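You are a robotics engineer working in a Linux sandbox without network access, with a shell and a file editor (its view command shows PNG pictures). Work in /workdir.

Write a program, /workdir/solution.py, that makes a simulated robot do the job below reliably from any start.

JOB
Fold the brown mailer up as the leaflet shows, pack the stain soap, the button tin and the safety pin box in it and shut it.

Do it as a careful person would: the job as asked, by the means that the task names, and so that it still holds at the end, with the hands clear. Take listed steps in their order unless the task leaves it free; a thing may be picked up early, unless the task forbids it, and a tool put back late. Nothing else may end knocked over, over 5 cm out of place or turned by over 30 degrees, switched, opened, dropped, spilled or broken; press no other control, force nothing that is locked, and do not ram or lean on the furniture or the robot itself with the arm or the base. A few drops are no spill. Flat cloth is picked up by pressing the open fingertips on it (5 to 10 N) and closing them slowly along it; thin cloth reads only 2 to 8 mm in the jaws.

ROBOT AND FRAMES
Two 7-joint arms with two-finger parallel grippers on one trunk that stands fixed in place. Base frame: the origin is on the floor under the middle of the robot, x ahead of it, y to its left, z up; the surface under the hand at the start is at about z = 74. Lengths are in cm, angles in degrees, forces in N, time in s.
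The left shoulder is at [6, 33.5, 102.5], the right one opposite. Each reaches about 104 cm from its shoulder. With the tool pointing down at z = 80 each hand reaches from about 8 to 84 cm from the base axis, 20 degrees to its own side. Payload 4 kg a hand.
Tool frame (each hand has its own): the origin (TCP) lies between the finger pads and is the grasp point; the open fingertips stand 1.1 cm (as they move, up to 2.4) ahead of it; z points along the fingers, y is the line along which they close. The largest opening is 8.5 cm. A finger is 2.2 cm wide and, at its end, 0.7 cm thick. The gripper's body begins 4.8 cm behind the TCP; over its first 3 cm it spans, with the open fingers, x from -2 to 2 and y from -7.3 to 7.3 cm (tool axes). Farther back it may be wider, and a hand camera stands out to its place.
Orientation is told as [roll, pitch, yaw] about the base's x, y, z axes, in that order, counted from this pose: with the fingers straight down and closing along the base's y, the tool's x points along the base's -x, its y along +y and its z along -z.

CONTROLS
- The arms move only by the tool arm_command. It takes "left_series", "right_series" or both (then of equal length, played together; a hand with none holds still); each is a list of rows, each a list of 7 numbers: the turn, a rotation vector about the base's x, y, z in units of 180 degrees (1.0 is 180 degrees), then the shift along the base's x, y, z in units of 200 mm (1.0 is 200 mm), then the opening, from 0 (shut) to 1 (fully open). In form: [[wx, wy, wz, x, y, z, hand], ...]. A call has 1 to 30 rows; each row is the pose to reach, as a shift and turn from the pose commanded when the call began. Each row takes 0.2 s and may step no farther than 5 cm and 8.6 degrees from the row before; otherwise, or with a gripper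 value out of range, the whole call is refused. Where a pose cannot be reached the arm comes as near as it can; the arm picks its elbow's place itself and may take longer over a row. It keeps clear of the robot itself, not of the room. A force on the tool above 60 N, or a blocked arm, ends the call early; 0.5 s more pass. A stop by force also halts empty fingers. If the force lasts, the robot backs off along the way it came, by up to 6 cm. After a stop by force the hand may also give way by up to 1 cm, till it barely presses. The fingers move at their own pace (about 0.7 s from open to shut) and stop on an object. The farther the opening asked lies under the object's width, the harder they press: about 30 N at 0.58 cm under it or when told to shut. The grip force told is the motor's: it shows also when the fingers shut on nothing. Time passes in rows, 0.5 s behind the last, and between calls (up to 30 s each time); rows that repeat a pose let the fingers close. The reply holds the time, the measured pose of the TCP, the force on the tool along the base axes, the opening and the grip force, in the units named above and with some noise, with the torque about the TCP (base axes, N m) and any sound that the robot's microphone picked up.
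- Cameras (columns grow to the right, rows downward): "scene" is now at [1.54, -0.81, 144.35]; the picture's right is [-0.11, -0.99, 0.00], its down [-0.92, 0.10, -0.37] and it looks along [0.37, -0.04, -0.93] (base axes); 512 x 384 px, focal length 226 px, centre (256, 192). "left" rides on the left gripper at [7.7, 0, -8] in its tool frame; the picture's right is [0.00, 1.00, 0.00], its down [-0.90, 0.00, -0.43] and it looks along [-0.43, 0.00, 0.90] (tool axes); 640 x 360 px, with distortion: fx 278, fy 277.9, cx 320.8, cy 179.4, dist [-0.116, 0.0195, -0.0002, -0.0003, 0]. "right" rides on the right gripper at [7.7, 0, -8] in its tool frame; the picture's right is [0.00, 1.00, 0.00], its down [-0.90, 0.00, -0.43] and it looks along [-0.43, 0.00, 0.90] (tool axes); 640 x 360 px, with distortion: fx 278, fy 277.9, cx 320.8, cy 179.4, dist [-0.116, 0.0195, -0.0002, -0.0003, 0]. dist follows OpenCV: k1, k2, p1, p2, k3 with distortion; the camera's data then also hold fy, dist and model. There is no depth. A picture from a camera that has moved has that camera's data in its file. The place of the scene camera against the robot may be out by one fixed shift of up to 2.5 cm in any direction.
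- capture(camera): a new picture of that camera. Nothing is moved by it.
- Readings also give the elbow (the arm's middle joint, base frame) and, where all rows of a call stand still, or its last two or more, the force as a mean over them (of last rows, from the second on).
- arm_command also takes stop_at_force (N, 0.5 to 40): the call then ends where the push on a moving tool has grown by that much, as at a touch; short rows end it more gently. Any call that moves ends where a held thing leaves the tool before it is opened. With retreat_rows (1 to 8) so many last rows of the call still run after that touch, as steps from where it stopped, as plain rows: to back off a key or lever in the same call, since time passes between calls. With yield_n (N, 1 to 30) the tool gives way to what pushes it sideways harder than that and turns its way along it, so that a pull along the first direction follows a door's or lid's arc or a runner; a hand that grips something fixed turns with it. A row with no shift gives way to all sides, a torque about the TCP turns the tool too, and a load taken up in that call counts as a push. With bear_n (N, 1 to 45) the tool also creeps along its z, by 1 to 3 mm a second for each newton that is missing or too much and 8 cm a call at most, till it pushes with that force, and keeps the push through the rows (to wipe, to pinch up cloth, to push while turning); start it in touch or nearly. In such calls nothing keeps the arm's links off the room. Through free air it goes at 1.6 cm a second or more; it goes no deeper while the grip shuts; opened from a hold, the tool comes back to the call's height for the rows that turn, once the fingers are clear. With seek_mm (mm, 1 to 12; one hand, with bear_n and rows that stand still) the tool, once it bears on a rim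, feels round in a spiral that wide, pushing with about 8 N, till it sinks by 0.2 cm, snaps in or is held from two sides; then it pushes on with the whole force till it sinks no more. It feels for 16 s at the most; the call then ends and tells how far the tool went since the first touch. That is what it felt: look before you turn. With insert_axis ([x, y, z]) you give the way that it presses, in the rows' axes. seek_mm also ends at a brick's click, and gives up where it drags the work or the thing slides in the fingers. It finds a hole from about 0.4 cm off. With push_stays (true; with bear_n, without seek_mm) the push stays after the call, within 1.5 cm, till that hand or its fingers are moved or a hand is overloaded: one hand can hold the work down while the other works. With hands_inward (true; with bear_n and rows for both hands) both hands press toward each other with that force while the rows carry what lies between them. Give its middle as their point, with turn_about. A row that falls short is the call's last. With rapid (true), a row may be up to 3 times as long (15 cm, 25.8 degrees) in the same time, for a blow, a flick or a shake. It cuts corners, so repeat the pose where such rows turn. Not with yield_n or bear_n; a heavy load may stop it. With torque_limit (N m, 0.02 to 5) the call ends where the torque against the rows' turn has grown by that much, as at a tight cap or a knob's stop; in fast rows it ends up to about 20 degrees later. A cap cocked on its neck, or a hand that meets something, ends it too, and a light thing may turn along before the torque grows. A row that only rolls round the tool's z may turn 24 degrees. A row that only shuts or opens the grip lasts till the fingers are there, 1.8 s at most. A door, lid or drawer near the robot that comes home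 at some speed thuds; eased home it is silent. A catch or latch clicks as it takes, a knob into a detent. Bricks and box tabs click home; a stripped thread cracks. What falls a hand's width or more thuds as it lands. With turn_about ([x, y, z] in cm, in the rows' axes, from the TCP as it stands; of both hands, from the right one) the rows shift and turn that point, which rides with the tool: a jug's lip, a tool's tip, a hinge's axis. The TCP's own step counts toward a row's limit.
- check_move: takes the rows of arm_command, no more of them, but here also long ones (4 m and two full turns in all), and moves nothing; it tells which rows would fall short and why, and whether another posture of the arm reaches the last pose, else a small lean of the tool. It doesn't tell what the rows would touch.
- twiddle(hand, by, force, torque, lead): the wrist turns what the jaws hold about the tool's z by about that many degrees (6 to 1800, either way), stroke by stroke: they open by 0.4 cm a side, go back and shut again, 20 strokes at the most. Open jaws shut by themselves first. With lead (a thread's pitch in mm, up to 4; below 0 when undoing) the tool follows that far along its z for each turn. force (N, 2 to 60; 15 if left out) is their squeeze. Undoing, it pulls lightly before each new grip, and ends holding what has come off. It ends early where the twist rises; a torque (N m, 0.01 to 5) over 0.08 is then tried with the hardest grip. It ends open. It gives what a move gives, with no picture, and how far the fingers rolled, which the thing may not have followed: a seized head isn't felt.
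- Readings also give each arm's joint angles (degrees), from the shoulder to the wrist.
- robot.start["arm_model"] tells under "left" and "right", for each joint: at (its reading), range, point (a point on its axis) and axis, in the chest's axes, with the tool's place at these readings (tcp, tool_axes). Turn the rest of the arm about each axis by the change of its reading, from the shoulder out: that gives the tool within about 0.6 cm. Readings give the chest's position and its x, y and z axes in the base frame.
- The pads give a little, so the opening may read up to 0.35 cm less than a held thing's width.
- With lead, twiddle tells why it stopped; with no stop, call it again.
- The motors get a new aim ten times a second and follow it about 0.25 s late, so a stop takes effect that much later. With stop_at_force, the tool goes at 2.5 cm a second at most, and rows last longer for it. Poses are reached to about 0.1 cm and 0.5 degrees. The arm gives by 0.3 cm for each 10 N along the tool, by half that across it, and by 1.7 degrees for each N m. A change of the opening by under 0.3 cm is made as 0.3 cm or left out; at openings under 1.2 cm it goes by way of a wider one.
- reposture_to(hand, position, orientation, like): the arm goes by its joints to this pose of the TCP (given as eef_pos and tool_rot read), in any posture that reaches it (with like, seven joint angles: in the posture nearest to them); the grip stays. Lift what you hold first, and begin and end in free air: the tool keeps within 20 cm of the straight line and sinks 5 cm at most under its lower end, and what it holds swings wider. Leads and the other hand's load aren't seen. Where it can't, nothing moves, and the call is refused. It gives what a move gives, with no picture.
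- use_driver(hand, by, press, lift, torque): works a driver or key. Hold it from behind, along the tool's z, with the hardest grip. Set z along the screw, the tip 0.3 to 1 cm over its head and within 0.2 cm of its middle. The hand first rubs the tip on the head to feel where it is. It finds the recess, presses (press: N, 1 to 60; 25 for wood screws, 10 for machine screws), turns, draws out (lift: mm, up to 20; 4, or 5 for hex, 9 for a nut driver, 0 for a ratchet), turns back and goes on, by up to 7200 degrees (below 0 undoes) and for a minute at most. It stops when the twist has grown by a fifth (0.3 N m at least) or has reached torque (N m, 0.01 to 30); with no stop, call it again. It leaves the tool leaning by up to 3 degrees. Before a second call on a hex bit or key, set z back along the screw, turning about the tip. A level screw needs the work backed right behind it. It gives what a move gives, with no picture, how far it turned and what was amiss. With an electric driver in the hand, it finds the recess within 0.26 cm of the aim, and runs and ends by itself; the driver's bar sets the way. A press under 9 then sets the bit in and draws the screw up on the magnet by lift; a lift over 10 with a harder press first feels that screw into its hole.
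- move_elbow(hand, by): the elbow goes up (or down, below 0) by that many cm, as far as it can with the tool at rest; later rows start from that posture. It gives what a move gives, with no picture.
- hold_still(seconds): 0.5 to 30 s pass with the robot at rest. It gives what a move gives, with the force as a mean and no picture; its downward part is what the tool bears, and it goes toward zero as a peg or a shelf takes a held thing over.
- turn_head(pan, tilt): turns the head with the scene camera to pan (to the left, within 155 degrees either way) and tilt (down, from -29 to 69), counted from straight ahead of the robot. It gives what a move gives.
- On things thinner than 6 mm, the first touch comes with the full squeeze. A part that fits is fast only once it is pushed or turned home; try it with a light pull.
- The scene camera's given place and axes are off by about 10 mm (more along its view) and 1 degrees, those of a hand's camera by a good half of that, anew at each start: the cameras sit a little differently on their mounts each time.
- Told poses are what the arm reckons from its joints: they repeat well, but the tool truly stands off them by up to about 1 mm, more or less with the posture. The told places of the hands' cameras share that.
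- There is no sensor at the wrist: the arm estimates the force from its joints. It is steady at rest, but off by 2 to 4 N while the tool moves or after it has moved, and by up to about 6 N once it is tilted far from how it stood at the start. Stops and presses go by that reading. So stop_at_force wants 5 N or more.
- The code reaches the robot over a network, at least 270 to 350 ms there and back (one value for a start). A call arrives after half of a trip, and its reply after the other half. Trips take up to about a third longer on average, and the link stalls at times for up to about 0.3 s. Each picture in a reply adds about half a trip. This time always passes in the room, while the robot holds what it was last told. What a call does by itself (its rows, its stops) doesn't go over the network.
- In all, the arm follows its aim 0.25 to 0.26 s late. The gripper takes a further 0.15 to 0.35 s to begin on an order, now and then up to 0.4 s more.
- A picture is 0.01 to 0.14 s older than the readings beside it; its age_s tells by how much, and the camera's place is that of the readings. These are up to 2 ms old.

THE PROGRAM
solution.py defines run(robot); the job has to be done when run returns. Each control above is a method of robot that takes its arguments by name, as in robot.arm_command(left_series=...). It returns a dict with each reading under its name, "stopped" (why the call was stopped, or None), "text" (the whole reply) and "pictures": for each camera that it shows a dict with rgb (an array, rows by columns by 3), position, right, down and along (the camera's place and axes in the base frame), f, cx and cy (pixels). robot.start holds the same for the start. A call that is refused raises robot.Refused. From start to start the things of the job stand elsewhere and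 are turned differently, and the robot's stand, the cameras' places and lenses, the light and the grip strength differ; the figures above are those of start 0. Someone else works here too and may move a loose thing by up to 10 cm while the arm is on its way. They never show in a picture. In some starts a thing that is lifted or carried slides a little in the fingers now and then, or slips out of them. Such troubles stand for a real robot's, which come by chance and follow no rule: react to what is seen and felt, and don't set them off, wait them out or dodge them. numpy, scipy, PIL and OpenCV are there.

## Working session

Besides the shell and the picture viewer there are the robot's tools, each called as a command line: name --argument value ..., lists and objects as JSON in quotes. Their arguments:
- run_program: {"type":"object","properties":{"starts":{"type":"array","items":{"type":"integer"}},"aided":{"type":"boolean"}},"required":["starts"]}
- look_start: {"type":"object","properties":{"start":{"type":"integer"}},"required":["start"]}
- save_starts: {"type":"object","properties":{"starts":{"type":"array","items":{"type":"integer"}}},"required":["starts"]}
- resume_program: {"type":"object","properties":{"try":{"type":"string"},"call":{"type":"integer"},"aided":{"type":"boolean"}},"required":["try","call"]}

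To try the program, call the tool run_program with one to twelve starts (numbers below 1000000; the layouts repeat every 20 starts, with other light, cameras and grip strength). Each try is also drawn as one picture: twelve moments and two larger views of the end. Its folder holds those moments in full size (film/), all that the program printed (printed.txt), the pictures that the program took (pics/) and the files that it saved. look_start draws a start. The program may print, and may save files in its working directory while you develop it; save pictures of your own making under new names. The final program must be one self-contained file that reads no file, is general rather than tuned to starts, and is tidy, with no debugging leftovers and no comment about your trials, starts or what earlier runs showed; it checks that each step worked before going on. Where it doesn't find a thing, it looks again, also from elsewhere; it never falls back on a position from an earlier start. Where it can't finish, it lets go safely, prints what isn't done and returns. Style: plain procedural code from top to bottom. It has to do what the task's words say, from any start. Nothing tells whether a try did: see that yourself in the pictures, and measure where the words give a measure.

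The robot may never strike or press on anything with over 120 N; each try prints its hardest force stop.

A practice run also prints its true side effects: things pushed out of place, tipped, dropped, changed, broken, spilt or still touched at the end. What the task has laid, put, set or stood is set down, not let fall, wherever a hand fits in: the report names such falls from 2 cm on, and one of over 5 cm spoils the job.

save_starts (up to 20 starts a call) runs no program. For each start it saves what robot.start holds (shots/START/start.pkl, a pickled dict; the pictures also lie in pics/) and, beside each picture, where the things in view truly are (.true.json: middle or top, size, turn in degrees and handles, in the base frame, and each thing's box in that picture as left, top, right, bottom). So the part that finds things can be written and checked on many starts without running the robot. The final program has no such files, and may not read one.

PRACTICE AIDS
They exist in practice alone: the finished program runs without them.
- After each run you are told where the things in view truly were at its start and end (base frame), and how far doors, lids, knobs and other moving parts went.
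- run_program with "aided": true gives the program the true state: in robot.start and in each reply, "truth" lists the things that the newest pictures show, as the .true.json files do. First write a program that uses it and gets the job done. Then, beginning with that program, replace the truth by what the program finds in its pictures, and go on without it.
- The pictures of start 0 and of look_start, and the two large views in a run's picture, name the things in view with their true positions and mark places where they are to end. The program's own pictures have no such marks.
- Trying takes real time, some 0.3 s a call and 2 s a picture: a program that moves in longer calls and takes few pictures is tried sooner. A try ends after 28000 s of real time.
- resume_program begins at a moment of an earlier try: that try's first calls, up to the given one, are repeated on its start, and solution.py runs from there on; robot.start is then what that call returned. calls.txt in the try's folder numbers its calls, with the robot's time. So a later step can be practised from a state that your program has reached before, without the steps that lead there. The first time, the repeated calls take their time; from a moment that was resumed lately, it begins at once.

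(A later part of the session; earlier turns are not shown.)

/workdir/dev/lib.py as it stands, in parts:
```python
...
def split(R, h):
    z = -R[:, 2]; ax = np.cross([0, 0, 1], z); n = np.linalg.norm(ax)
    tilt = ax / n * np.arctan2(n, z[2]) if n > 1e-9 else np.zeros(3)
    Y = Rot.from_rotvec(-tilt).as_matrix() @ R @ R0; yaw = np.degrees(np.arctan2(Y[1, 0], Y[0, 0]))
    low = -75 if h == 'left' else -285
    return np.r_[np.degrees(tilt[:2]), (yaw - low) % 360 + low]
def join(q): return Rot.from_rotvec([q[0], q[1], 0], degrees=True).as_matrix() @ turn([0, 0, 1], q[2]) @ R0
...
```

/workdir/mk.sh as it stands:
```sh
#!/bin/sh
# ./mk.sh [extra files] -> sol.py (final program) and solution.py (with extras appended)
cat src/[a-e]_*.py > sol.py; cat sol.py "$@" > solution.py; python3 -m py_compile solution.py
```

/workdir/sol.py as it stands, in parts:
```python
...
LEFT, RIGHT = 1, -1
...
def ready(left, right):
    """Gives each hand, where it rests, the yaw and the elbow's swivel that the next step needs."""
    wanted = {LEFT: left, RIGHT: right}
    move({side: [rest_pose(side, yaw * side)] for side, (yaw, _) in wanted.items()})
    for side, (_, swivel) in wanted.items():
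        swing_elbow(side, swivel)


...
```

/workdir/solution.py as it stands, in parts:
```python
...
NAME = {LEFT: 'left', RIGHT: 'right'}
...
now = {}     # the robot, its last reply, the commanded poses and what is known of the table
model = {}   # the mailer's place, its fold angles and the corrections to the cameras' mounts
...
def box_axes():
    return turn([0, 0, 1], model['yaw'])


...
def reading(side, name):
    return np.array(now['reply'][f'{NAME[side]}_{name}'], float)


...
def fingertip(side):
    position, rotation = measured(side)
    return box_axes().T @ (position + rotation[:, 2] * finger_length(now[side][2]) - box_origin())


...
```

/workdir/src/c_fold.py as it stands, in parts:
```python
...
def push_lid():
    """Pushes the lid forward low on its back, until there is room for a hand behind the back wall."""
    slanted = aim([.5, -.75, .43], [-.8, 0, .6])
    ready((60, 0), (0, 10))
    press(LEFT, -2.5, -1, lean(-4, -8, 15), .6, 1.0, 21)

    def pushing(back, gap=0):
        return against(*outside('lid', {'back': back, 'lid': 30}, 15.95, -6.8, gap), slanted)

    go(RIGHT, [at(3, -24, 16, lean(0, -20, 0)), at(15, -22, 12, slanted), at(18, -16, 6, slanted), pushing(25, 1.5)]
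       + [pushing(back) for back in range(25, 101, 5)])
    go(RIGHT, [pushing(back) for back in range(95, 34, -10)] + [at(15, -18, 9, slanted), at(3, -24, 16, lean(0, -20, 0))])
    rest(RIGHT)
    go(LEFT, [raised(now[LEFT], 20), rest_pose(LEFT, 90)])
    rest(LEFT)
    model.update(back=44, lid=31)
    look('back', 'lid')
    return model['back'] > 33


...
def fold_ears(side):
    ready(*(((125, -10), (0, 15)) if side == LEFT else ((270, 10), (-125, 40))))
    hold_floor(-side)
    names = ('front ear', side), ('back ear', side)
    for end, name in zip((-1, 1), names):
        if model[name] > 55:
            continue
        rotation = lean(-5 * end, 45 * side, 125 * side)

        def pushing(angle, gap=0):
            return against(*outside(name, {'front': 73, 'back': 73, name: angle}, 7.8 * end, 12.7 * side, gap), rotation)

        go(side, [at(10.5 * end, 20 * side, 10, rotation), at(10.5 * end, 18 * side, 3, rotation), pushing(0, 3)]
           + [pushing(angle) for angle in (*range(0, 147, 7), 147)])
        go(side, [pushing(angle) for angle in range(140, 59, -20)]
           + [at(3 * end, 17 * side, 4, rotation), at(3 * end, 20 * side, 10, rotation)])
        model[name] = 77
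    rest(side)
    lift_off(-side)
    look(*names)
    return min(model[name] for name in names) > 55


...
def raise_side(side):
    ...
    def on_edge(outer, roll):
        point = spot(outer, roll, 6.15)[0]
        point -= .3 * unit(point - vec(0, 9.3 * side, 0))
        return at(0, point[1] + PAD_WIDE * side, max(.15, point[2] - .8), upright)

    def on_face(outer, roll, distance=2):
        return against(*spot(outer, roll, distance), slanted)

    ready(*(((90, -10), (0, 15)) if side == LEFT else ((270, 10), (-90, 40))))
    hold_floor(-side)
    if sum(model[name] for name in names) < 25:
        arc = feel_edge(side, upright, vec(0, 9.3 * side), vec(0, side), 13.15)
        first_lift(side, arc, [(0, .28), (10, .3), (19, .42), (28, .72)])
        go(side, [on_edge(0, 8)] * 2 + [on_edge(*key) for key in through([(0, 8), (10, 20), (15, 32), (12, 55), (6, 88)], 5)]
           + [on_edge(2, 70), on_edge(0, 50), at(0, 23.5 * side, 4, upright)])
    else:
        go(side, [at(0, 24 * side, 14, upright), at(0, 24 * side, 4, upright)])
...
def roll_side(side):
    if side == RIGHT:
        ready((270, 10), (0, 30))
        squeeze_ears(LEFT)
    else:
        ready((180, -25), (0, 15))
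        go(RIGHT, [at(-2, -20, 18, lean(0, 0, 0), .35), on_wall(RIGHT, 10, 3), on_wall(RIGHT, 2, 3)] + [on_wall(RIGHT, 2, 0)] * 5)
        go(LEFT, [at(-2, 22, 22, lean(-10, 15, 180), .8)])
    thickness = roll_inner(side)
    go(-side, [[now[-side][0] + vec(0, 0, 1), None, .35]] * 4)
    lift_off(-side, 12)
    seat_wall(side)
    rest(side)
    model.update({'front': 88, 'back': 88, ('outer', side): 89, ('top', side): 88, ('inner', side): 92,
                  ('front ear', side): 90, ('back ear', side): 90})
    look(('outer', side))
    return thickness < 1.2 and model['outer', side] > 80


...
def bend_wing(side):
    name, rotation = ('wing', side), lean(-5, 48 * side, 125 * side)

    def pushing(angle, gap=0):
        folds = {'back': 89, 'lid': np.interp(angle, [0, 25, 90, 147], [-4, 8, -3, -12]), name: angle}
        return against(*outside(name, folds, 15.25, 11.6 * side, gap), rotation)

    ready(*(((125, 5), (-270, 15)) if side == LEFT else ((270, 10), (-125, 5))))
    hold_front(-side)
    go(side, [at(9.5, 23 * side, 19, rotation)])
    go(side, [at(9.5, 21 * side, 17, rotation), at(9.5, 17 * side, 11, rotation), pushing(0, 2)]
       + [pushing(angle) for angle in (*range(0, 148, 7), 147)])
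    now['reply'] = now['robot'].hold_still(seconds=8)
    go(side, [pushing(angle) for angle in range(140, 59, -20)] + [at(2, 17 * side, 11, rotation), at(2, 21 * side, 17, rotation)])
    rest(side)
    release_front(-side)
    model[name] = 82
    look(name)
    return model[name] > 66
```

```bash
cd /workdir; grep -n "def top_hold" -A 12 dev/st.py; grep -n "def corner2" -A 25 dev/st.py; awk '/def close_lid/{n++} n>=1' dev/st.py | grep -n "def close_lid"; tail -60 dev/st.py; cat dev/lib2.py | head -60
```

```text
258:def top_hold(s):
259-    h = 'left' if s > 0 else 'right'; R = lean(0, 14 * s, 270 * s)
260-    go(h, [at(-3, s * 10.2, 11, R, 0)] + [at(-3, s * 9.85, 7.6, R, 0)] * 3); go(h, [at(-3, s * 9.85, 5.9, R, 0)] * 3, speed=.4)
261-def corner(L, T, tilt, h=3.3, gap=0, wide=0, v=-2, d=None):
262-    """fingertips on the lid's back and on the tuck's face; tilt toward +u"""
263-    a = dict(B=90, L=L, T=T); R = lean(tilt, 0, -270); y = A(cd(tilt), 0, -sd(tilt)); z = A(sd(tilt), 0, cd(tilt))
264-    Q = spot('T', a, 22.9 + h, v)[0]; C = spot('L', a, 22.9, v)[0]; D = spot('L', a, 21.9, v)[0] - C
265-    if d is None: d = (Q - C) @ z / (D @ z)
266-    P = C + D * d; back = max(P @ y, C @ y) + gap; front = back - wide if wide else Q @ y
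267-    return at(*(P + y * ((front + back) / 2 - P @ y)), R, (back - front) / 8.5), d
268-def close_lid():
269-    c = lambda *a, **k: corner(*a, **k)[0]
270-    def first(T, dz=0):
284:def corner2(L, T, h=3.3, d=4.5, v=0, tilt=None, wide=None, dz=0):
285-    a = dict(B=90.5, L=L, T=T); Q = spot('T', a, 22.9 + h, v)[0]; P = spot('L', a, 22.9 - d, v)[0]; k = P - Q
286-    tilt = np.degrees(np.arctan2(-k[2], k[0])) if tilt is None else tilt; w = wide or np.linalg.norm(k)
287-    return at(*(P - A(cd(tilt), 0, -sd(tilt)) * w / 2 + A(0, 0, dz)), lean(tilt, 0, -270), w / 8.5), tilt, w
288-def close_lid():
289-    R = lean(0, 0, -270)
290-    def back(L, gap=0):
291-        P = spot('L', dict(B=90.5, L=L), 20.4, 0, gap)[0]; return at(P[0] + .65, 0, P[2], R, 0)
292-    R = lean(15, 0, -270)
293-    def back(L, gap=0): return at(*(spot('L', dict(B=90.5, L=L), 21.4, 0, gap)[0] + A(.65, 0, 0)), lean(0, 0, -270))
294-    go('right', [at(-4, -12, 22, lean(0, 0, -270), 0), at(10, 0, 21.5, lean(0, 0, -270), 0), back(-6, 2.5)]); ang('behind', 'scene', 'right')
295-    for a, b in ((-6, 15), (15, 40), (40, 72)):
296-        st(b, 'right', go('right', [back(L) for L in np.arange(a, b + .1, 2.)]))
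297-    go('right', [back(L) for L in range(70, 30, -8)] + [back(34, 3)]); ang('rel', 'scene', 'right')
298-    c = lambda *a, **k: corner2(*a, **k)[0]
299-    go('right', [c(46, 70, dz=6), c(46, 70, dz=3), c(46, 70, dz=3)])
300-    st('on', 'right', go('right', [c(46, 70), c(48, 74)], speed=1))
301-    K = [(48, 74), (55, 120), (62, 122), (68, 118)]
302-    for a, b in zip(K, K[1:]):
303-        st(b, 'right', go('right', [c(*k) for k in np.linspace(a, b, 8)] + [c(*b)]))
304-        if abs(force('right')[2]) > 12: raise Halt()
305-    _, t, w = corner2(68, 118)
306-    st('upright', 'right', go('right', [c(68 + 5 * k, 118, tilt=t * (1 - k), wide=w + (6 - w) * k) for k in np.linspace(0, 1, 9)]))
307-    for a, b in ((73, 80), (80, 86), (86, 92)):
308-        st(b, 'right', go('right', [c(L, 118, tilt=0, wide=6) for L in np.arange(a, b + .1, 1)] + [c(b, 118, tilt=0, wide=6)] * 2))
309-    rise('right', 10); ang('free', 'scene', 'right')
1:def close_lid():
21:def close_lid():
        front = 5.65 - 4.2 * sd(T) + .15 * cd(T); back = np.interp(T, [110, 140], [7.6, 5.85])
        return at((front + back) / 2, v, 17.4 + 4.2 * cd(T) + .15 * sd(T) + dz, R, (back - front) / 8.5)
    go('right', [at(-4, -12, 25, R, .7), g(70, 4), g(70, 1)]); ang('over', 'scene', 'right')
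    for a, b in ((70, 110), (110, 140), (140, 160), (160, 175)):
        st(b, 'right', go('right', [g(T) for T in np.linspace(a, b, 8)] + [g(b)] * 2))
    st('shut', 'right', go('right', [[None, None, 0]] * 4))
    S['robot'].hold_still(seconds=20); ang('held', 'scene', 'right')
    go('right', [g(T) for T in np.linspace(170, 80, 12)] + [g(80, 4)]); ang('rel', 'scene', 'right')
def top_hold(s):
    h = 'left' if s > 0 else 'right'; R = lean(0, 14 * s, 270 * s)
    go(h, [at(-3, s * 10.2, 11, R, 0)] + [at(-3, s * 9.85, 7.6, R, 0)] * 3); go(h, [at(-3, s * 9.85, 5.9, R, 0)] * 3, speed=.4)
def corner(L, T, tilt, h=3.3, gap=0, wide=0, v=-2, d=None):
    """fingertips on the lid's back and on the tuck's face; tilt toward +u"""
    a = dict(B=90, L=L, T=T); R = lean(tilt, 0, -270); y = A(cd(tilt), 0, -sd(tilt)); z = A(sd(tilt), 0, cd(tilt))
    Q = spot('T', a, 22.9 + h, v)[0]; C = spot('L', a, 22.9, v)[0]; D = spot('L', a, 21.9, v)[0] - C
    if d is None: d = (Q - C) @ z / (D @ z)
    P = C + D * d; back = max(P @ y, C @ y) + gap; front = back - wide if wide else Q @ y
    return at(*(P + y * ((front + back) / 2 - P @ y)), R, (back - front) / 8.5), d
def close_lid():
    c = lambda *a, **k: corner(*a, **k)[0]
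    def first(T, dz=0):
        R = lean(15, 0, -270); y = A(cd(15), 0, -sd(15)); a = dict(B=90, L=0, T=T)
        Q = spot('T', a, 26.2, -2)[0]; w = (spot('L', a, 20.5, -2)[0] - Q) @ y + np.interp(T, [95, 122], [1.5, 0])
        return at(*(Q + y * w / 2 + A(0, 0, dz)), R, w / 8.5)
    go('right', [at(-4, -12, 25, lean(0, 0, -270), .6), first(70, 4), first(70, 1)]); ang('over', 'scene', 'right')
    st('grip', 'right', go('right', [first(T) for T in np.linspace(70, 122, 12)] + [c(0, 122, 15)] * 3)); d = corner(0, 122, 15)[1]; print('d', d)
    for a, b in ((0, 16), (16, 24), (24, 32), (32, 48), (48, 60), (60, 67)):
        st(b, 'right', go('right', [c(L, 122, 15 - L) for L in np.arange(a, b + .1, 2)]))
        if abs(force('right')[2]) > 12: raise Halt()
    w = S['right'][2] * 8.5
    st('upright', 'right', go('right', [c(67 + 5 * k, 122, -52 * (1 - k), wide=w + (4.6 - w) * k, d=d) for k in np.linspace(0, 1, 9)]))
    for a, b in ((72, 80), (80, 86), (86, 91)):
        st(b, 'right', go('right', [c(L, 122, 0, wide=4.6, d=d) for L in np.arange(a, b + .1, 1)] + [c(b, 122, 0, wide=4.6, d=d)]))
    rise('right', 10); ang('free', 'scene', 'right')
def corner2(L, T, h=3.3, d=4.5, v=0, tilt=None, wide=None, dz=0):
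    a = dict(B=90.5, L=L, T=T); Q = spot('T', a, 22.9 + h, v)[0]; P = spot('L', a, 22.9 - d, v)[0]; k = P - Q
    tilt = np.degrees(np.arctan2(-k[2], k[0])) if tilt is None else tilt; w = wide or np.linalg.norm(k)
    return at(*(P - A(cd(tilt), 0, -sd(tilt)) * w / 2 + A(0, 0, dz)), lean(tilt, 0, -270), w / 8.5), tilt, w
def close_lid():
    R = lean(0, 0, -270)
    def back(L, gap=0):
        P = spot('L', dict(B=90.5, L=L), 20.4, 0, gap)[0]; return at(P[0] + .65, 0, P[2], R, 0)
    R = lean(15, 0, -270)
    def back(L, gap=0): return at(*(spot('L', dict(B=90.5, L=L), 21.4, 0, gap)[0] + A(.65, 0, 0)), lean(0, 0, -270))
    go('right', [at(-4, -12, 22, lean(0, 0, -270), 0), at(10, 0, 21.5, lean(0, 0, -270), 0), back(-6, 2.5)]); ang('behind', 'scene', 'right')
    for a, b in ((-6, 15), (15, 40), (40, 72)):
        st(b, 'right', go('right', [back(L) for L in np.arange(a, b + .1, 2.)]))
    go('right', [back(L) for L in range(70, 30, -8)] + [back(34, 3)]); ang('rel', 'scene', 'right')
    c = lambda *a, **k: corner2(*a, **k)[0]
    go('right', [c(46, 70, dz=6), c(46, 70, dz=3), c(46, 70, dz=3)])
    st('on', 'right', go('right', [c(46, 70), c(48, 74)], speed=1))
    K = [(48, 74), (55, 120), (62, 122), (68, 118)]
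    for a, b in zip(K, K[1:]):
        st(b, 'right', go('right', [c(*k) for k in np.linspace(a, b, 8)] + [c(*b)]))
        if abs(force('right')[2]) > 12: raise Halt()
    _, t, w = corner2(68, 118)
    st('upright', 'right', go('right', [c(68 + 5 * k, 118, tilt=t * (1 - k), wide=w + (6 - w) * k) for k in np.linspace(0, 1, 9)]))
    for a, b in ((73, 80), (80, 86), (86, 92)):
        st(b, 'right', go('right', [c(L, 118, tilt=0, wide=6) for L in np.arange(a, b + .1, 1)] + [c(b, 118, tilt=0, wide=6)] * 2))
    rise('right', 10); ang('free', 'scene', 'right')
TIP = 2.37
def set_box():
    t = S['truth']['brown mailer']; S['c'] = A(t['centre'][0], t['centre'][1], 74.0); S['B'] = turn([0, 0, 1], t['yaw'] + 90)
def W(u, v, z): return S['c'] + S['B'] @ A(u, v, z)
def ori(roll=0, pitch=0, yaw=0, spin=0): return S['B'] @ rot_of([roll, pitch, yaw]) @ turn([0, 0, 1], -spin)
def lean(tu=0, tv=0, yaw=0): return S['B'] @ join([-tv, tu, yaw])
def reach(o): return float(np.interp(o, [0, .2, .35, .5, .65, .8, 1], [2.37, 2.36, 2.29, 2.15, 1.95, 1.68, 1.1]))
def at(u, v, z, R, o=0, off=(0, 0, 0)):
    return [W(u, v, z) - R @ (A(0, 0, reach(o)) + A(*off)), R, o]
def sd(a): return np.sin(np.radians(a))
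def cd(a): return np.cos(np.radians(a))
def go(h, way, **kw): return move(**{h: way}, **kw)
def hold(h, u, v, R, o, push=.9):
    go(h, [at(u, v, 1.6, R, o)])
    go(h, [at(u, v, -.6, R, o)], speed=.25, stop_at_force=6)
    go(h, [[S[h][0] - A(0, 0, push), R, o]] * 2)
def rise(h, dz): go(h, [[S[h][0] + A(0, 0, dz), None, None]])
def draw(h, d): go(h, [[S[h][0] - S[h][1][:, 2] * d, None, None]])
def tip(h):
    p, R = measured(h); return S['B'].T @ (p + R[:, 2] * reach(S[h][2]) - S['c'])
def force(h): return S['B'].T @ np.array(S['last'][h + '_wrist_force'])
SH = {'front wall': 'F', 'back wall': 'B', 'lid': 'LID', 'tuck flap': 'T'}
for a_ in ('left', 'right'):
    for b_, c_ in (('front ear', 'fe'), ('back ear', 'be'), ('outer wall', 'o'), ('wall top', 't'), ('inner wall', 'i'), ('lid wing', 'w')): SH[a_ + ' ' + b_] = a_[0].upper() + c_
def ang(tag, *cams):
    if S.get('quiet'): return
    S['truth'] = {}
    for c in cams: shot(c)
    T = S['truth']; s = ' '.join(f"{SH[k]}={T[k]['now']:.0f}" for k in SH if k in T and abs(T[k]['now']) >= .5)
    m = T.get('brown mailer')
    if m: s += f" box{S['B'].T @ (A(*m['centre']) - S['c'])} y{m['yaw']} tilt{m['tilt']}"
    if S.get('q'): s += ' q' + str(np.round(S['last']['left_joint angles']).astype(int)) + str(np.round(S['last']['right_joint angles']).astype(int))
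    print(f"{tag}: {s} | L{tip('left')} F{force('left').round(0)} R{tip('right')} F{force('right').round(0)}")
def chain(lengths, angles, side=0):
    p = A(0, .15); t = 0
    for l, a in zip(lengths, angles): t += a; p = p + l * A(cd(t), sd(t))
    return p + side * A(sd(t), -cd(t))
def aim(a, x): return S['B'] @ frame(-np.array(a, float), x)
def touch(P, n, R, o=0):
    d = R.T @ S['B'] @ -unit(n)
    return at(*P, R, o, A(1.05 * np.clip(d[0] * 8, -1, 1), (.65 + o * 4.25) * np.clip(d[1] * 8, -1, 1), 0))
def tilted(az, tilt, cam=1):
    """wrist leans toward azimuth az (0=+u, 90=+v); tips level; cam=1: camera on the side of the lean, -1: opposite"""
    d = A(cd(az), sd(az), 0)
    return aim(d * sd(tilt) + A(0, 0, cd(tilt)), cam * d)
def tips(u, v, z, R, o):
    d = R.T @ A(0, 0, -1)
    return at(u, v, z, R, o, A(1.05 * np.clip(d[0] * 8, -1, 1), 0, 0))
def press(h, u, v, R, o, depth=1.0):
    go(h, [tips(u, v, 1.3, R, o)]); go(h, [tips(u, v, .3 - depth, R, o)], speed=.5)
def sym(P): return P+[(u,-v) for u,v in P[::-1]]
WING=[(12.1,8.2),(12.9,10.2),(14.0,11.8),(15.3,13.0),(16.7,13.6),(20.4,13.6),(22.3,8.2)]
EAR=[(5.95,8.95),(5.95,14.2),(10.2,14.2),(11.5,11.7),(11.7,8.95)]
PAN={'base':(None,None,None,sym([(-5.65,9.3),(5.65,9.3)])),
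'F':('base',(-5.65,0),(0,1,0),sym([(-11.9,8.9),(-5.65,8.9)])),
'B':('base',(5.65,0),(0,-1,0),sym([(5.65,8.9),(11.95,8.9)])),
'L':('B',(11.95,0),(0,-1,0),sym([(11.95,8.2),(22.9,8.2)])),
'T':('L',(22.9,0),(0,-1,0),sym([(22.9,7.75),(26.6,7.75),(28,7.15),(28.6,5.75)]))}
for n,s in (('L',1),('R',-1)):
    m=lambda P,k=1:[(k*u,s*v) for u,v in P]
```

```bash
cd /workdir; python3 - <<'E'
from dev.ed import *
sub(C,"ready(*(((125, -10), (0, 15)) if side == LEFT else ((270, 10), (-125, 40))))","ready(*(((125, -5), (0, 15)) if side == LEFT else ((270, 10), (-125, 15))))")
sub(C,"ready(*(((90, -10), (0, 15)) if side == LEFT else ((270, 10), (-90, 40))))","ready(*(((90, -4), (0, 15)) if side == LEFT else ((270, 10), (-90, 10))))")
sub(C,"ready((270, 10), (0, 30))","ready((270, 10), (0, 40))")
sub(C,"ready(*(((125, 5), (-270, 15)) if side == LEFT else ((270, 10), (-125, 5))))","ready(*(((125, -5), (-270, 15)) if side == LEFT else ((270, 10), (-125, -5))))")
sub(C,"ready((60, 0), (0, 10))","ready((60, 0), (0, 20))")
E
./mk.sh; export OMP_NUM_THREADS=1; time python3 dev/mock.py . 0 6 7 11 14 18 19 2 2>&1 | tail -70
```

```text
rows (2723, 235)
finding the mailer     Larmshelf 1.8 #0 x1 tip[ 3 3 30 ] q[ -2 15 -32 88 8 79 142 ]
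finding the mailer     Rarmshelf 1.4 #0 x1 tip[ 2 -34 31 ] q[-16 16 -49 89 12 80 139 ]
squaring the blank     Rq6lo 2.0 #0 x1 tip[ 0 -12 -0 ] q[ 28 40 -25 127 47 6 -29 ]
folding the front wall hands 1.4 #0 x8 R to box tip[-3 -4 3 ] q[ 61 42 -14 105 50 38 68 ]
folding the front wall Lswing -1.3 #19 x2 [ 2 3 12 120 -1 56 10 ]->[-70 13 -70 119 14 58 -7 ]
lifting the lid        hands 2.0 #0 x8 L to wrist tip[ 2 0 18 ] q[ -2 22 -48 109 14 61 129 ]
lifting the lid        armhand -0.4 #18 x8 tip[ 2 0 18 ] q[ 2 23 -47 106 14 62 125 ]
lifting the lid        Rcard 1.5 #0 x8 cam-front tip[ 3 0 -1 ] q[ 50 58 -41 101 82 62 42 ]
raising the lid        hands 1.3 #0 x8 R to knuckle tip[ 3 -6 9 ] q[-17 77 -63 101 -2 40 148 ]
raising the lid        Rarmbackwall -0.2 #19 x8 tip[ 18 -16 6 ] q[-16 83 -58 69 -1 68 153 ]
raising the lid        Rcard 1.4 #0 x8 knuckle-('wing', -1) tip[12 -6 8 ] q[-14 81 -61 81 -1 56 148 ]
folding the back wall  Lcard -1.6 #0 x8 wrist-tuck tip[5 0 4 ] q[ 16 46 -14 96 -3 65 -25 ]
folding the right ears Rq6lo -6.1 #19 x8 tip[-10 -13 1 ] q[-11 68 -53 136 -8 -18 51 ]
folding the right ears Lswing -5.3 #19 x8 [ 43 16 64 114 -16 60 -61 ]->[-40 13 -37 111 9 58 -92 ]
raising the right wall Rq6lo -1.4 #19 x6 tip[ 0 -17 1 ] q[-23 68 -51 125 31 -4 58 ]
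raising the left wall  Lswing -7.6 #19 x8 [-65 43 -93 111 44 77 48 ]->[ 8 10 20 113 -4 58 103 ]
rolling the right wall Rq6lo 0.8 #19 x5 tip[ 0 -17 6 ] q[-23 60 -56 125 51 2 120 ]
rolling the right wall Rcard 0.6 #0 x8 knuckle-('inner', -1) tip[ 0 -8 2 ] q[ 24 52 -39 92 38 44 103 ]
rolling the left wall  Lq4 -0.1 #19 x3 tip[-0 7 3 ] q[ 34 38 50 145 -99 48 98 ]
rolling the left wall  Lcard 0.6 #0 x8 knuckle-('inner', 1) tip[-0 7 4 ] q[ 24 39 47 143 -94 55 100 ]
rolling the left wall  Lswing -12.1 #19 x8 [-56 19 -60 111 19 60 -13 ]->[ 49 20 75 114 -22 62 36 ]
moving the tray        Lswing -11.0 #19 x7 [ 54 33 93 114 -35 71 -38 ]->[-40 13 -37 111 9 58 -92 ]
bending the tuck       Rcard 1.4 #0 x8 knuckle-('wing', -1) tip[ 4 -6 15 ] q[ -0 66 -8 113 -93 82 136 ]
bending the tuck       Lswing -9.0 #7 x1 [ 60 37 90 109 -39 75 -48 ]->[ -21 17 -30 106 9 59 -103 ]
bending the right wing Rcard 0.6 #0 x8 knuckle-('wing', -1) tip[ 3 -6 10 ] q[ 10 40 -12 120 -94 35 124 ]
bending the left wing  Lcard 0.6 #0 x8 knuckle-('wing', 1) tip[ 3 6 10 ] q[ -7 38 7 123 -71 57 129 ]
bending the left wing  Lswing -7.4 #19 x8 [-55 36 -87 111 38 71 10 ]->[ 23 10 25 114 -5 58 59 ]
bending the left wing  Rswing -0.2 #14 x8 [ 62 25 44 97 -19 65 -102 ]->[ 9 25 -31 95 14 64 -135 ]
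real	0m47.786s
user	1m32.636s
sys	0m0.234s
```

```bash
cd /workdir; cat > dev/dbg.py <<'E'


# ================================================================ DEBUG
import pickle, base64, time as _time, traceback
np.set_printoptions(precision=2, suppress=True, linewidth=200)
DBG = {'n': 0, 'truth': {}, 'resume': None, 'quiet': False}
SH = {'front wall': 'front', 'back wall': 'back', 'lid': 'lid', 'tuck flap': 'tuck'}
for _s, _a in NAME.items():
    for _b, _c in (('front ear', 'front ear'), ('back ear', 'back ear'), ('outer wall', 'outer'), ('wall top', 'top'), ('inner wall', 'inner'), ('lid wing', 'wing')):
        SH[_a + ' ' + _b] = (_c, _s)
def _short(k): return k[0].upper() if isinstance(k, str) else ('l' if k[1] > 0 else 'r') + ''.join(w[0] for w in k[0].split())
class Proxy:
    def __init__(s, r): s.r = r; s.Refused = r.Refused; s.start = dict(r.start)
    def __getattr__(s, name):
        def call(**k):
            DBG['n'] += 1
            rep = getattr(s.r, name)(**k)
            for t in rep.get('truth') or []:
                DBG['truth'][t['name'].replace('brown mailer ', '')] = t
            txt = rep.get('text', '')
            if name == 'arm_command' and (rep.get('stopped') or 'heard' in txt or 'out of reach' in txt) and 'left the tool' not in str(rep.get('stopped')):
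                h = [l for l in txt.split('\n') if 'heard' in l or 'out of reach' in l]
                print(f"   [{DBG['n']}] {str(rep.get('stopped'))[:110]} {' '.join(h)[:160]}")
            return rep
        return call
def report(tag=''):
    T = DBG['truth']; m = T.get('brown mailer')
    s = ' '.join(f"{_short(SH[k])}={T[k]['now']:.0f}" + (f"({model[SH[k]]:.0f})" if abs(T[k]['now'] - model[SH[k]]) > 4 else '')
                 for k in SH if k in T and (abs(T[k]['now'] - DBG.get(('was', k), 0)) > 2.5 or abs(T[k]['now'] - model[SH[k]]) > 8))
    for k in SH:
        if k in T and abs(T[k]['now'] - DBG.get(('was', k), 0)) > 2.5: DBG['was', k] = T[k]['now']
    if not T: s = ' '.join(f"{_short(k)}={model[k]:.0f}" for k in SH.values() if abs(model[k]) > 2)
    e = f" err {model['x'] - m['centre'][0]:.2f} {model['y'] - m['centre'][1]:.2f} {(model['yaw'] - m['yaw'] - 90 + 180) % 360 - 180:.1f}" if m else ''
    print(f"  {tag}[{DBG['n']}] {model['x']:.1f} {model['y']:.1f} {model['yaw']:.1f}{e} sh{DBG.get('share', 0):.2f} {s}")
def peek(tag, *cams):
    DBG['truth'] = {}
    for c in cams or ('scene',): now['robot'].capture(camera=c)
    report(tag + ' ')
    print('     ' + ' '.join(f"{NAME[h][0]}{fingertip(h)} F{(box_axes().T @ reading(h, 'wrist_force')).round()} w{reading(h, 'gripper_width')}" for h in NAME))
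_look, _fit, _attempt, _survey, _begin = look, fit, attempt, survey, begin
def fit(*a):
    r = _fit(*a); DBG['share'] = r[1]; return r
def look(*a):
    DBG['truth'] = {}
    try: _look(*a)
    finally: report()
def survey():
    if DBG['resume']: return
    _survey(); report('survey '); print('  edge', now['edge'])
def begin(robot):
    _begin(Proxy(robot))
    if DBG['resume']:
        m, n, DBG['n'], DBG['first'], now['robot'].start['arm_model'] = pickle.loads(base64.b64decode(DBG['resume']))
        model.update(m); now.update(n)
class Halt(BaseException): pass
def attempt(task, *a):
    if DBG.get('first'):
        if task != DBG['first']: return
        DBG['first'] = None
    if task == DBG.get('last'): raise Halt()
    print(f"{task} @{DBG['n']} t={now['reply']['time_s']:.0f}")
    pickle.dump((model, {k: v for k, v in now.items() if k not in ('robot', 'reply')}, DBG['n'], task, now['robot'].start['arm_model']), open(f"state_{DBG['n']}.pkl", 'wb'))
    return _attempt(task, *a)
_run = run
def run(robot):
    try: _run(robot)
    except Halt: pass
    except Exception: print(traceback.format_exc()[-1500:])
    print(f"end @{DBG['n']} t={now['reply']['time_s']:.0f}")
E
cat > res.sh <<'E'
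#!/bin/sh
# ./res.sh <run number> <call> [extra files] : build solution.py that resumes from a saved state
f=$(find runs/$1_start* -name "state_$2.pkl" | head -1); r=$1; shift; shift
python3 -c "import base64,sys; print('DBG[\"resume\"] =', base64.b64encode(open('$f','rb').read()))" > dev/_state.py
./mk.sh dev/dbg.py dev/_state.py "$@"; echo $f
E
chmod +x res.sh; ./mk.sh dev/dbg.py; python3 - <<'E'
import json,glob
t=json.load(open(glob.glob('/workdir/shots/0/pics/*left*.true.json')[0]))
print(type(t)); print(str(t)[:1200])
E
ls runs | tail -3; ls runs/062*; head -5 runs/062*/calls.txt; grep -n "truth" dev/lib.py
```

```text
<class 'dict'>
{'time_s': 0.0, 'things': [{'name': 'brown mailer', 'centre': [33.7, 11.9, 74.1], 'size': [18.6, 11.3, 0.3], 'yaw': -116.0, 'tilt': 0, 'foot_top_z': [74.0, 74.3], 'box': [202, -25, 366, 114]}, {'name': 'stain soap', 'centre': [37.2, -19.4, 75.7], 'size': [6.2, 3.8, 1.7], 'yaw': -80.0, 'tilt': 0, 'foot_top_z': [74.9, 76.6], 'box': [43, 63, 97, 102]}, {'name': 'brown mailer inside', 'top': [34.1, 11.7, 74.3], 'size': [14.2, 8.6], 'yaw': -116.0}, {'name': 'button tin', 'centre': [28.2, -20.4, 75.7], 'size': [4.8, 4.8, 1.7], 'yaw': -84.0, 'tilt': 0, 'foot_top_z': [74.9, 76.6], 'box': [20, -8, 67, 38]}, {'name': 'safety pin box', 'centre': [45.6, -18.4, 75.7], 'size': [5.6, 3.4, 1.6], 'yaw': -89.0, 'tilt': 0, 'foot_top_z': [74.9, 76.5], 'box': [71, 125, 116, 151]}, {'name': 'brown mailer left back ear', 'centre': [46.5, 18.5, 74.1], 'handles': [[47.0, 20.4, 74.1]], 'moves': 'turns', 'axis': [0.9, -0.44, 0.0], 'pivot': [45.6, 16.1, 74.1], 'now': 0.0, 'shut_open': [90.0, 0.0], 'box': [308, 113, 356, 154]}, {'name': 'goods board', 'centre': [37.2, -19.4, 74.4], 'size': [14.0, 28.0, 0.9], 'yaw': -84.0, 'tilt': 0, 'foot_top_z': [74.0, 74.9], 'box':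 [-11, -18, 159, 173]}, {'name': 'brown mail
061_start4
062_start4
063_start4
calls.txt
film
film.png
pics
printed.txt
solution.py
1 0.2 s capture
2 7.4 s arm_command
3 8.9 s arm_command
4 10.8 s arm_command
5 13.3 s arm_command
21:    S['truth'] = {}
25:    for t in r.get('truth') or []: S['truth'][t['name'].replace('brown mailer ', '')] = t
```

run_program --starts '[0]' --aided true

```text
start 0: the program ran to its end; ended at 844 s after 313 calls; force stops 1, the hardest at 60 N; side effects: none; picture: runs/064_start0/film.png
truly, at the start (base frame, cm): brown mailer middle [33.7, 11.9, 74.1], turned -116.0 degrees; stain soap middle [37.2, -19.4, 75.7], turned -80.0 degrees; brown mailer inside top [34.1, 11.7, 74.3], turned -116.0 degrees; button tin middle [28.2, -20.4, 75.7], turned -84.0 degrees; safety pin box middle [45.6, -18.4, 75.7], turned -89.0 degrees; brown mailer left back ear middle [46.5, 18.5, 74.1], turned to 0.0 degrees (shut 90.0, open 0.0); goods board middle [37.2, -19.4, 74.4], turned -84.0 degrees; brown mailer left outer wall middle [39.2, 23.1, 74.1], turned to -0.0 degrees (shut 90.0, open 0.0); brown mailer back wall middle [41.7, 8.0, 74.1], turned to -0.0 degrees (shut 90.0, open 0.0); brown mailer left wall top middle [40.7, 26.3, 74.1], turned to 0.0 degrees (shut 90.0, open 0.0); brown mailer left lid wing middle [54.0, 13.7, 74.1], turned to 0.0 degrees (shut 90.0, open 0.0); brown mailer left inner wall middle [42.2, 29.4, 74.1], turned to 0.0 degrees (shut 90.0, open 0.0); brown mailer lid middle [49.4, 4.3, 74.1], turned to -0.0 degrees (shut 90.0, open 0.0); brown mailer left front ear middle [30.9, 26.0, 74.1], turned to -0.0 degrees (shut 90.0, open 0.0); brown mailer right lid wing middle [44.9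, -5.2, 74.1], turned to 0.0 degrees (shut 90.0, open 0.0); brown mailer front wall middle [25.8, 15.7, 74.1], turned to 0.0 degrees (shut 90.0, open 0.0)
truly, at the end (base frame, cm): brown mailer middle [41.1, 24.8, 74.3], turned -96.0 degrees; stain soap middle [37.2, -19.4, 75.7], turned -80.0 degrees; brown mailer inside top [41.5, 24.8, 74.4], turned -96.0 degrees; button tin middle [28.2, -20.4, 75.7], turned -84.0 degrees; safety pin box middle [45.6, -18.4, 75.7], turned -89.0 degrees; brown mailer left inner wall middle [42.7, 40.9, 81.1], turned to 1.2 degrees (shut 90.0, open 0.0); brown mailer left wall top middle [42.6, 39.6, 78.0], turned to 34.4 degrees (shut 90.0, open 0.0); brown mailer left front ear middle [37.7, 34.7, 78.0], turned to 77.8 degrees (shut 90.0, open 0.0); brown mailer left outer wall middle [42.3, 36.8, 76.0], turned to 30.8 degrees (shut 90.0, open 0.0); brown mailer right inner wall middle [39.2, 7.0, 78.8], turned to -0.2 degrees (shut 90.0, open 0.0); brown mailer front wall middle [34.4, 25.5, 77.2], turned to 70.7 degrees (shut 90.0, open 0.0); brown mailer left back ear middle [50.9, 35.4, 74.4], turned to 0.3 degrees (shut 90.0, open 0.0); goods board middle [37.2, -19.4, 74.4], turned -84.0 degrees; brown mailer right wall top middle [39.4, 9.3, 76.2], turned to 31.6 degrees (shut 90.0, open 0.0); brown mailer back wall middle [49.8, 23.9, 74.3], turned to -0.0 degrees (shut 90.0, open 0.0); brown mailer right outer wall middle [39.8, 12.5, 75.1], turned to 17.5 degrees (shut 90.0, open 0.0)
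truly, parts that move: brown mailer left back ear turns from 90 (shut) to 0 (open) degrees: 0 at the start, 0 to 0.4 on the way, 0.3 at the end; brown mailer left outer wall turns from 90 (shut) to 0 (open) degrees: -0 at the start, -0.1 to 33.7 on the way, 30.8 at the end; brown mailer back wall turns from 90 (shut) to 0 (open) degrees: -0 at the start, -0 to 3 on the way, -0 at the end; brown mailer left wall top turns from 90 (shut) to 0 (open) degrees: 0 at the start, 0 to 43.4 on the way, 34.4 at the end; brown mailer left lid wing turns from 90 (shut) to 0 (open) degrees: 0 at the start, 0 to 0.9 on the way, 0.9 at the end; brown mailer left inner wall turns from 90 (shut) to 0 (open) degrees: 0 at the start, -0.8 to 14.6 on the way, 1.2 at the end; brown mailer lid turns from 90 (shut) to 0 (open) degrees: -0 at the start, -0.1 to 22.5 on the way, 5.6 at the end; brown mailer left front ear turns from 90 (shut) to 0 (open) degrees: -0 at the start, -3.4 to 149.2 on the way, 77.8 at the end
  survey [22] 33.7 11.8 -25.6 err -0.02 -0.11 0.4 sh0.95 
  edge 19.75
squaring the blank @22 t=54
  [32] 34.6 13.0 -3.8 err -0.00 -0.03 0.2 sh0.98 
  [42] 34.8 13.0 -1.2 err -0.05 -0.08 -0.2 sh0.98 
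folding the front wall @42 t=101
   [53] stopped in row 3 (left hand): the force on the tool passed its limit at 60 N (the readings are from after the  
folding the front wall: stopped in row 3 (left hand): the force on the tool passed its limit at 60 N (the readings are from after the stop); the commanded pose is now the measured one
  [62] 35.4 13.0 -0.7 err 0.00 -0.10 0.3 sh0.98 
  [82] 35.9 12.9 0.3 err 0.01 -0.10 0.3 sh0.98 
pulling the blank forward @82 t=209
  [93] 31.5 12.6 -0.0 err -0.03 -0.09 -0.0 sh0.98 
  [104] 30.8 12.6 -0.1 err -0.02 -0.04 -0.1 sh0.98 
lifting the lid @104 t=261
  [132] 30.5 12.7 0.3 err -0.00 -0.01 0.3 sh0.98 
raising the lid @132 t=342
  [146] 30.3 13.0 0.1 err -0.06 -0.11 0.1 sh0.98 
folding the back wall @146 t=389
  [161] 30.3 13.1 0.0 err -0.06 -0.05 0.0 sh0.98 
pushing the blank back @161 t=436
  [172] 38.9 14.8 -1.2 err 0.01 -0.02 -0.2 sh0.98 
  [182] 39.6 14.9 -0.3 err -0.02 -0.07 -0.3 sh0.98 
folding the left ears @182 t=491
  [198] 39.7 15.5 -0.6 err 0.03 -0.13 0.4 sh0.98 lfe=78(51)
folding the right ears @198 t=544
  [214] 39.8 15.4 -0.7 err -0.03 -0.07 0.3 sh0.97 lfe=78(50) rfe=73(78)
raising the right wall @214 t=592
  [234] 40.1 15.8 -0.5 err -0.02 -0.12 0.5 sh0.97 lfe=78(51) ro=35 rt=33
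raising the left wall @234 t=652
  [256] 40.2 15.2 -1.2 err 0.05 -0.03 -0.2 sh0.97 lfe=78(50) lo=34 lt=35
rolling the right wall @256 t=727
  [298] 40.2 15.2 -1.2 err -0.85 -9.63 4.8 sh0.10 F=71(88) B=-0(88) lfe=78(50) lo=31 rfe=72(90) ro=18(89) rt=32(88) ri=-0(92)
rolling the right wall: the mailer is not to be seen
  [311] 40.2 15.2 -1.2 err -0.85 -9.63 4.8 sh0.20 F=71(88) B=-0(88) lfe=78(50) rfe=72(90) ro=18(89) rt=32(88) ri=-0(92)
Not done, from rolling the right wall on: the mailer is not to be seen
end @313 t=844
```

View /workdir/runs/064_start0/film.png

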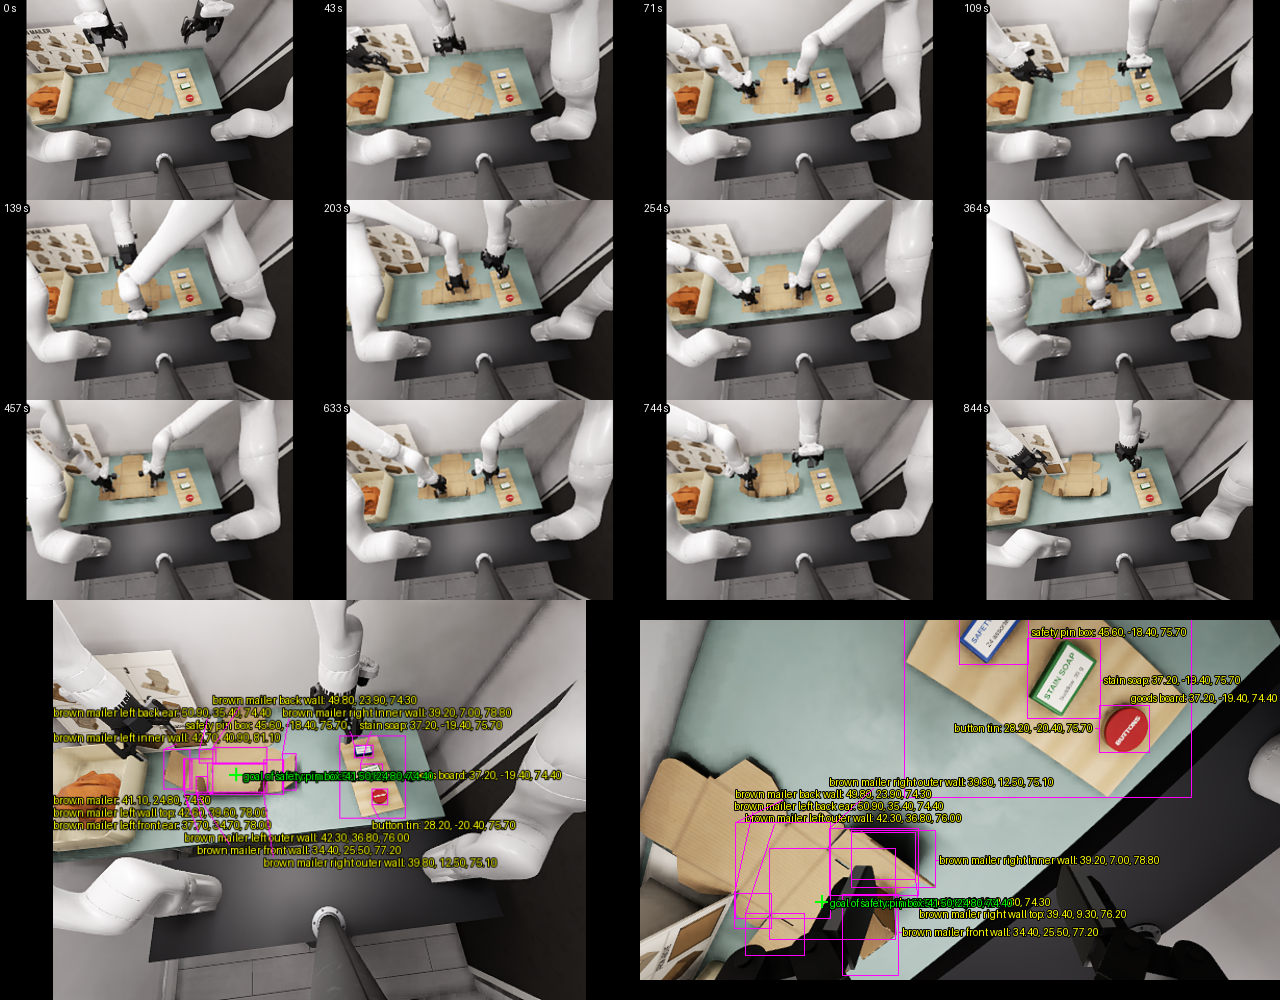

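```bash
cd /workdir; cat mont.py; ls runs/064_start0 runs/064_start0/pics | head -80 | tr '\n' ' '
```

```text
import sys,cv2,glob,numpy as np
run=sorted(glob.glob('runs/*'))[-1] if sys.argv[1]=='-' else glob.glob(f'runs/{sys.argv[1]}*')[0]
fs=[]
for a in sys.argv[2:] or ['pics/*.png']:
    fs+=[f for f in sorted(glob.glob(f'{run}/{a}')) if '/pics/000_' not in f]
ims=[]
for f in fs:
    a=cv2.imread(f)
    if 'left' in f or 'right' in f: a=a[::-1,::-1]
    s=min(640/a.shape[1],400/a.shape[0]) if len(fs)<=9 else min(480/a.shape[1],300/a.shape[0])
    a=cv2.resize(a,None,fx=s,fy=s,interpolation=cv2.INTER_AREA); cv2.putText(a,f.split('/')[-1][:-4],(4,16),0,.55,(0,0,255),2); ims.append(a)
H=max(a.shape[0] for a in ims); Wd=max(a.shape[1] for a in ims); n=(2 if len(ims)<=4 else 3) if len(ims)<=9 else 4; n=min(n,len(ims))
o=np.zeros((H*((len(ims)+n-1)//n),Wd*n,3),np.uint8)
for i,a in enumerate(ims): o[i//n*H:i//n*H+a.shape[0],i%n*Wd:i%n*Wd+a.shape[1]]=a
cv2.imwrite('v/m.png',o); print(run,len(ims))
runs/064_start0: calls.txt film film.png pics printed.txt solution.py state_104.pkl state_132.pkl state_146.pkl state_161.pkl state_182.pkl state_198.pkl state_214.pkl state_22.pkl state_234.pkl state_256.pkl state_42.pkl state_82.pkl  runs/064_start0/pics: 000_left.json 000_left.png 000_right.json 000_right.png 000_scene.json 000_scene.png 007_left.json 007_left.png 009_left.json 009_left.png 012_left.json 012_left.png 014_left.json 014_left.png 019_right.json 019_right.png 021_right.json 021_right.png 024_right.json 024_right.png 026_right.json 026_right.png 042_left.json 042_left.png 043_right.json 043_right.png 055_left.json 055_left.png 057_right.json 057_right.png 082_left.json 082_left.png 083_right.json 083_right.png 107_left.json 107_left.png 108_right.json 108_right.png 120_left.json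 120_left.png 121_right.json 121_right.png 133_left.json 133_left.png 134_right.json 134_right.png 166_left.json 166_left.png 167_right.json 167_right.png 182_left.json 182_left.png 183_right.json 183_right.png 199_left.json 199_left.png 200_right.json 200_right.png 211_left.json 
```

```bash
cd /workdir; python3 mont.py 064 'pics/10[78]*.png' 'pics/16[67]*.png' 'pics/18[23]*.png' 'pics/199*.png' 'pics/200*.png'; sed -n 42,62p runs/064_start0/calls.txt | tr '\n' ';'; sed -n 104,133p runs/064_start0/calls.txt | tr '\n' ';'
```

```text
runs/064_start0 8
42 102.2 s capture;43 108.9 s arm_command;44 112.9 s reposture_to;45 115.3 s reposture_to;46 118.3 s arm_command;47 120.6 s arm_command;48 123.0 s arm_command;49 125.5 s arm_command;50 127.6 s arm_command;51 128.6 s arm_command;52 130.6 s arm_command;53 131.9 s arm_command;54 134.0 s arm_command;55 135.4 s arm_command;56 137.0 s arm_command;57 139.0 s arm_command;58 140.4 s arm_command;59 142.2 s arm_command;60 148.9 s arm_command;61 149.2 s capture;62 149.7 s capture;104 261.4 s capture;105 266.8 s arm_command;106 268.6 s reposture_to;107 271.2 s arm_command;108 274.7 s arm_command;109 276.4 s arm_command;110 278.9 s arm_command;111 280.9 s arm_command;112 282.0 s arm_command;113 284.0 s arm_command;114 289.4 s arm_command;115 296.2 s arm_command;116 297.2 s arm_command;117 299.0 s arm_command;118 301.4 s arm_command;119 303.6 s arm_command;120 306.1 s arm_command;121 308.6 s arm_command;122 310.4 s arm_command;123 312.0 s arm_command;124 313.6 s arm_command;125 320.5 s arm_command;126 325.9 s arm_command;127 330.9 s arm_command;128 333.5 s arm_command;129 340.4 s arm_command;130 341.5 s arm_command;131 341.8 s capture;132 342.3 s capture;133 349.7 s arm_command;
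```

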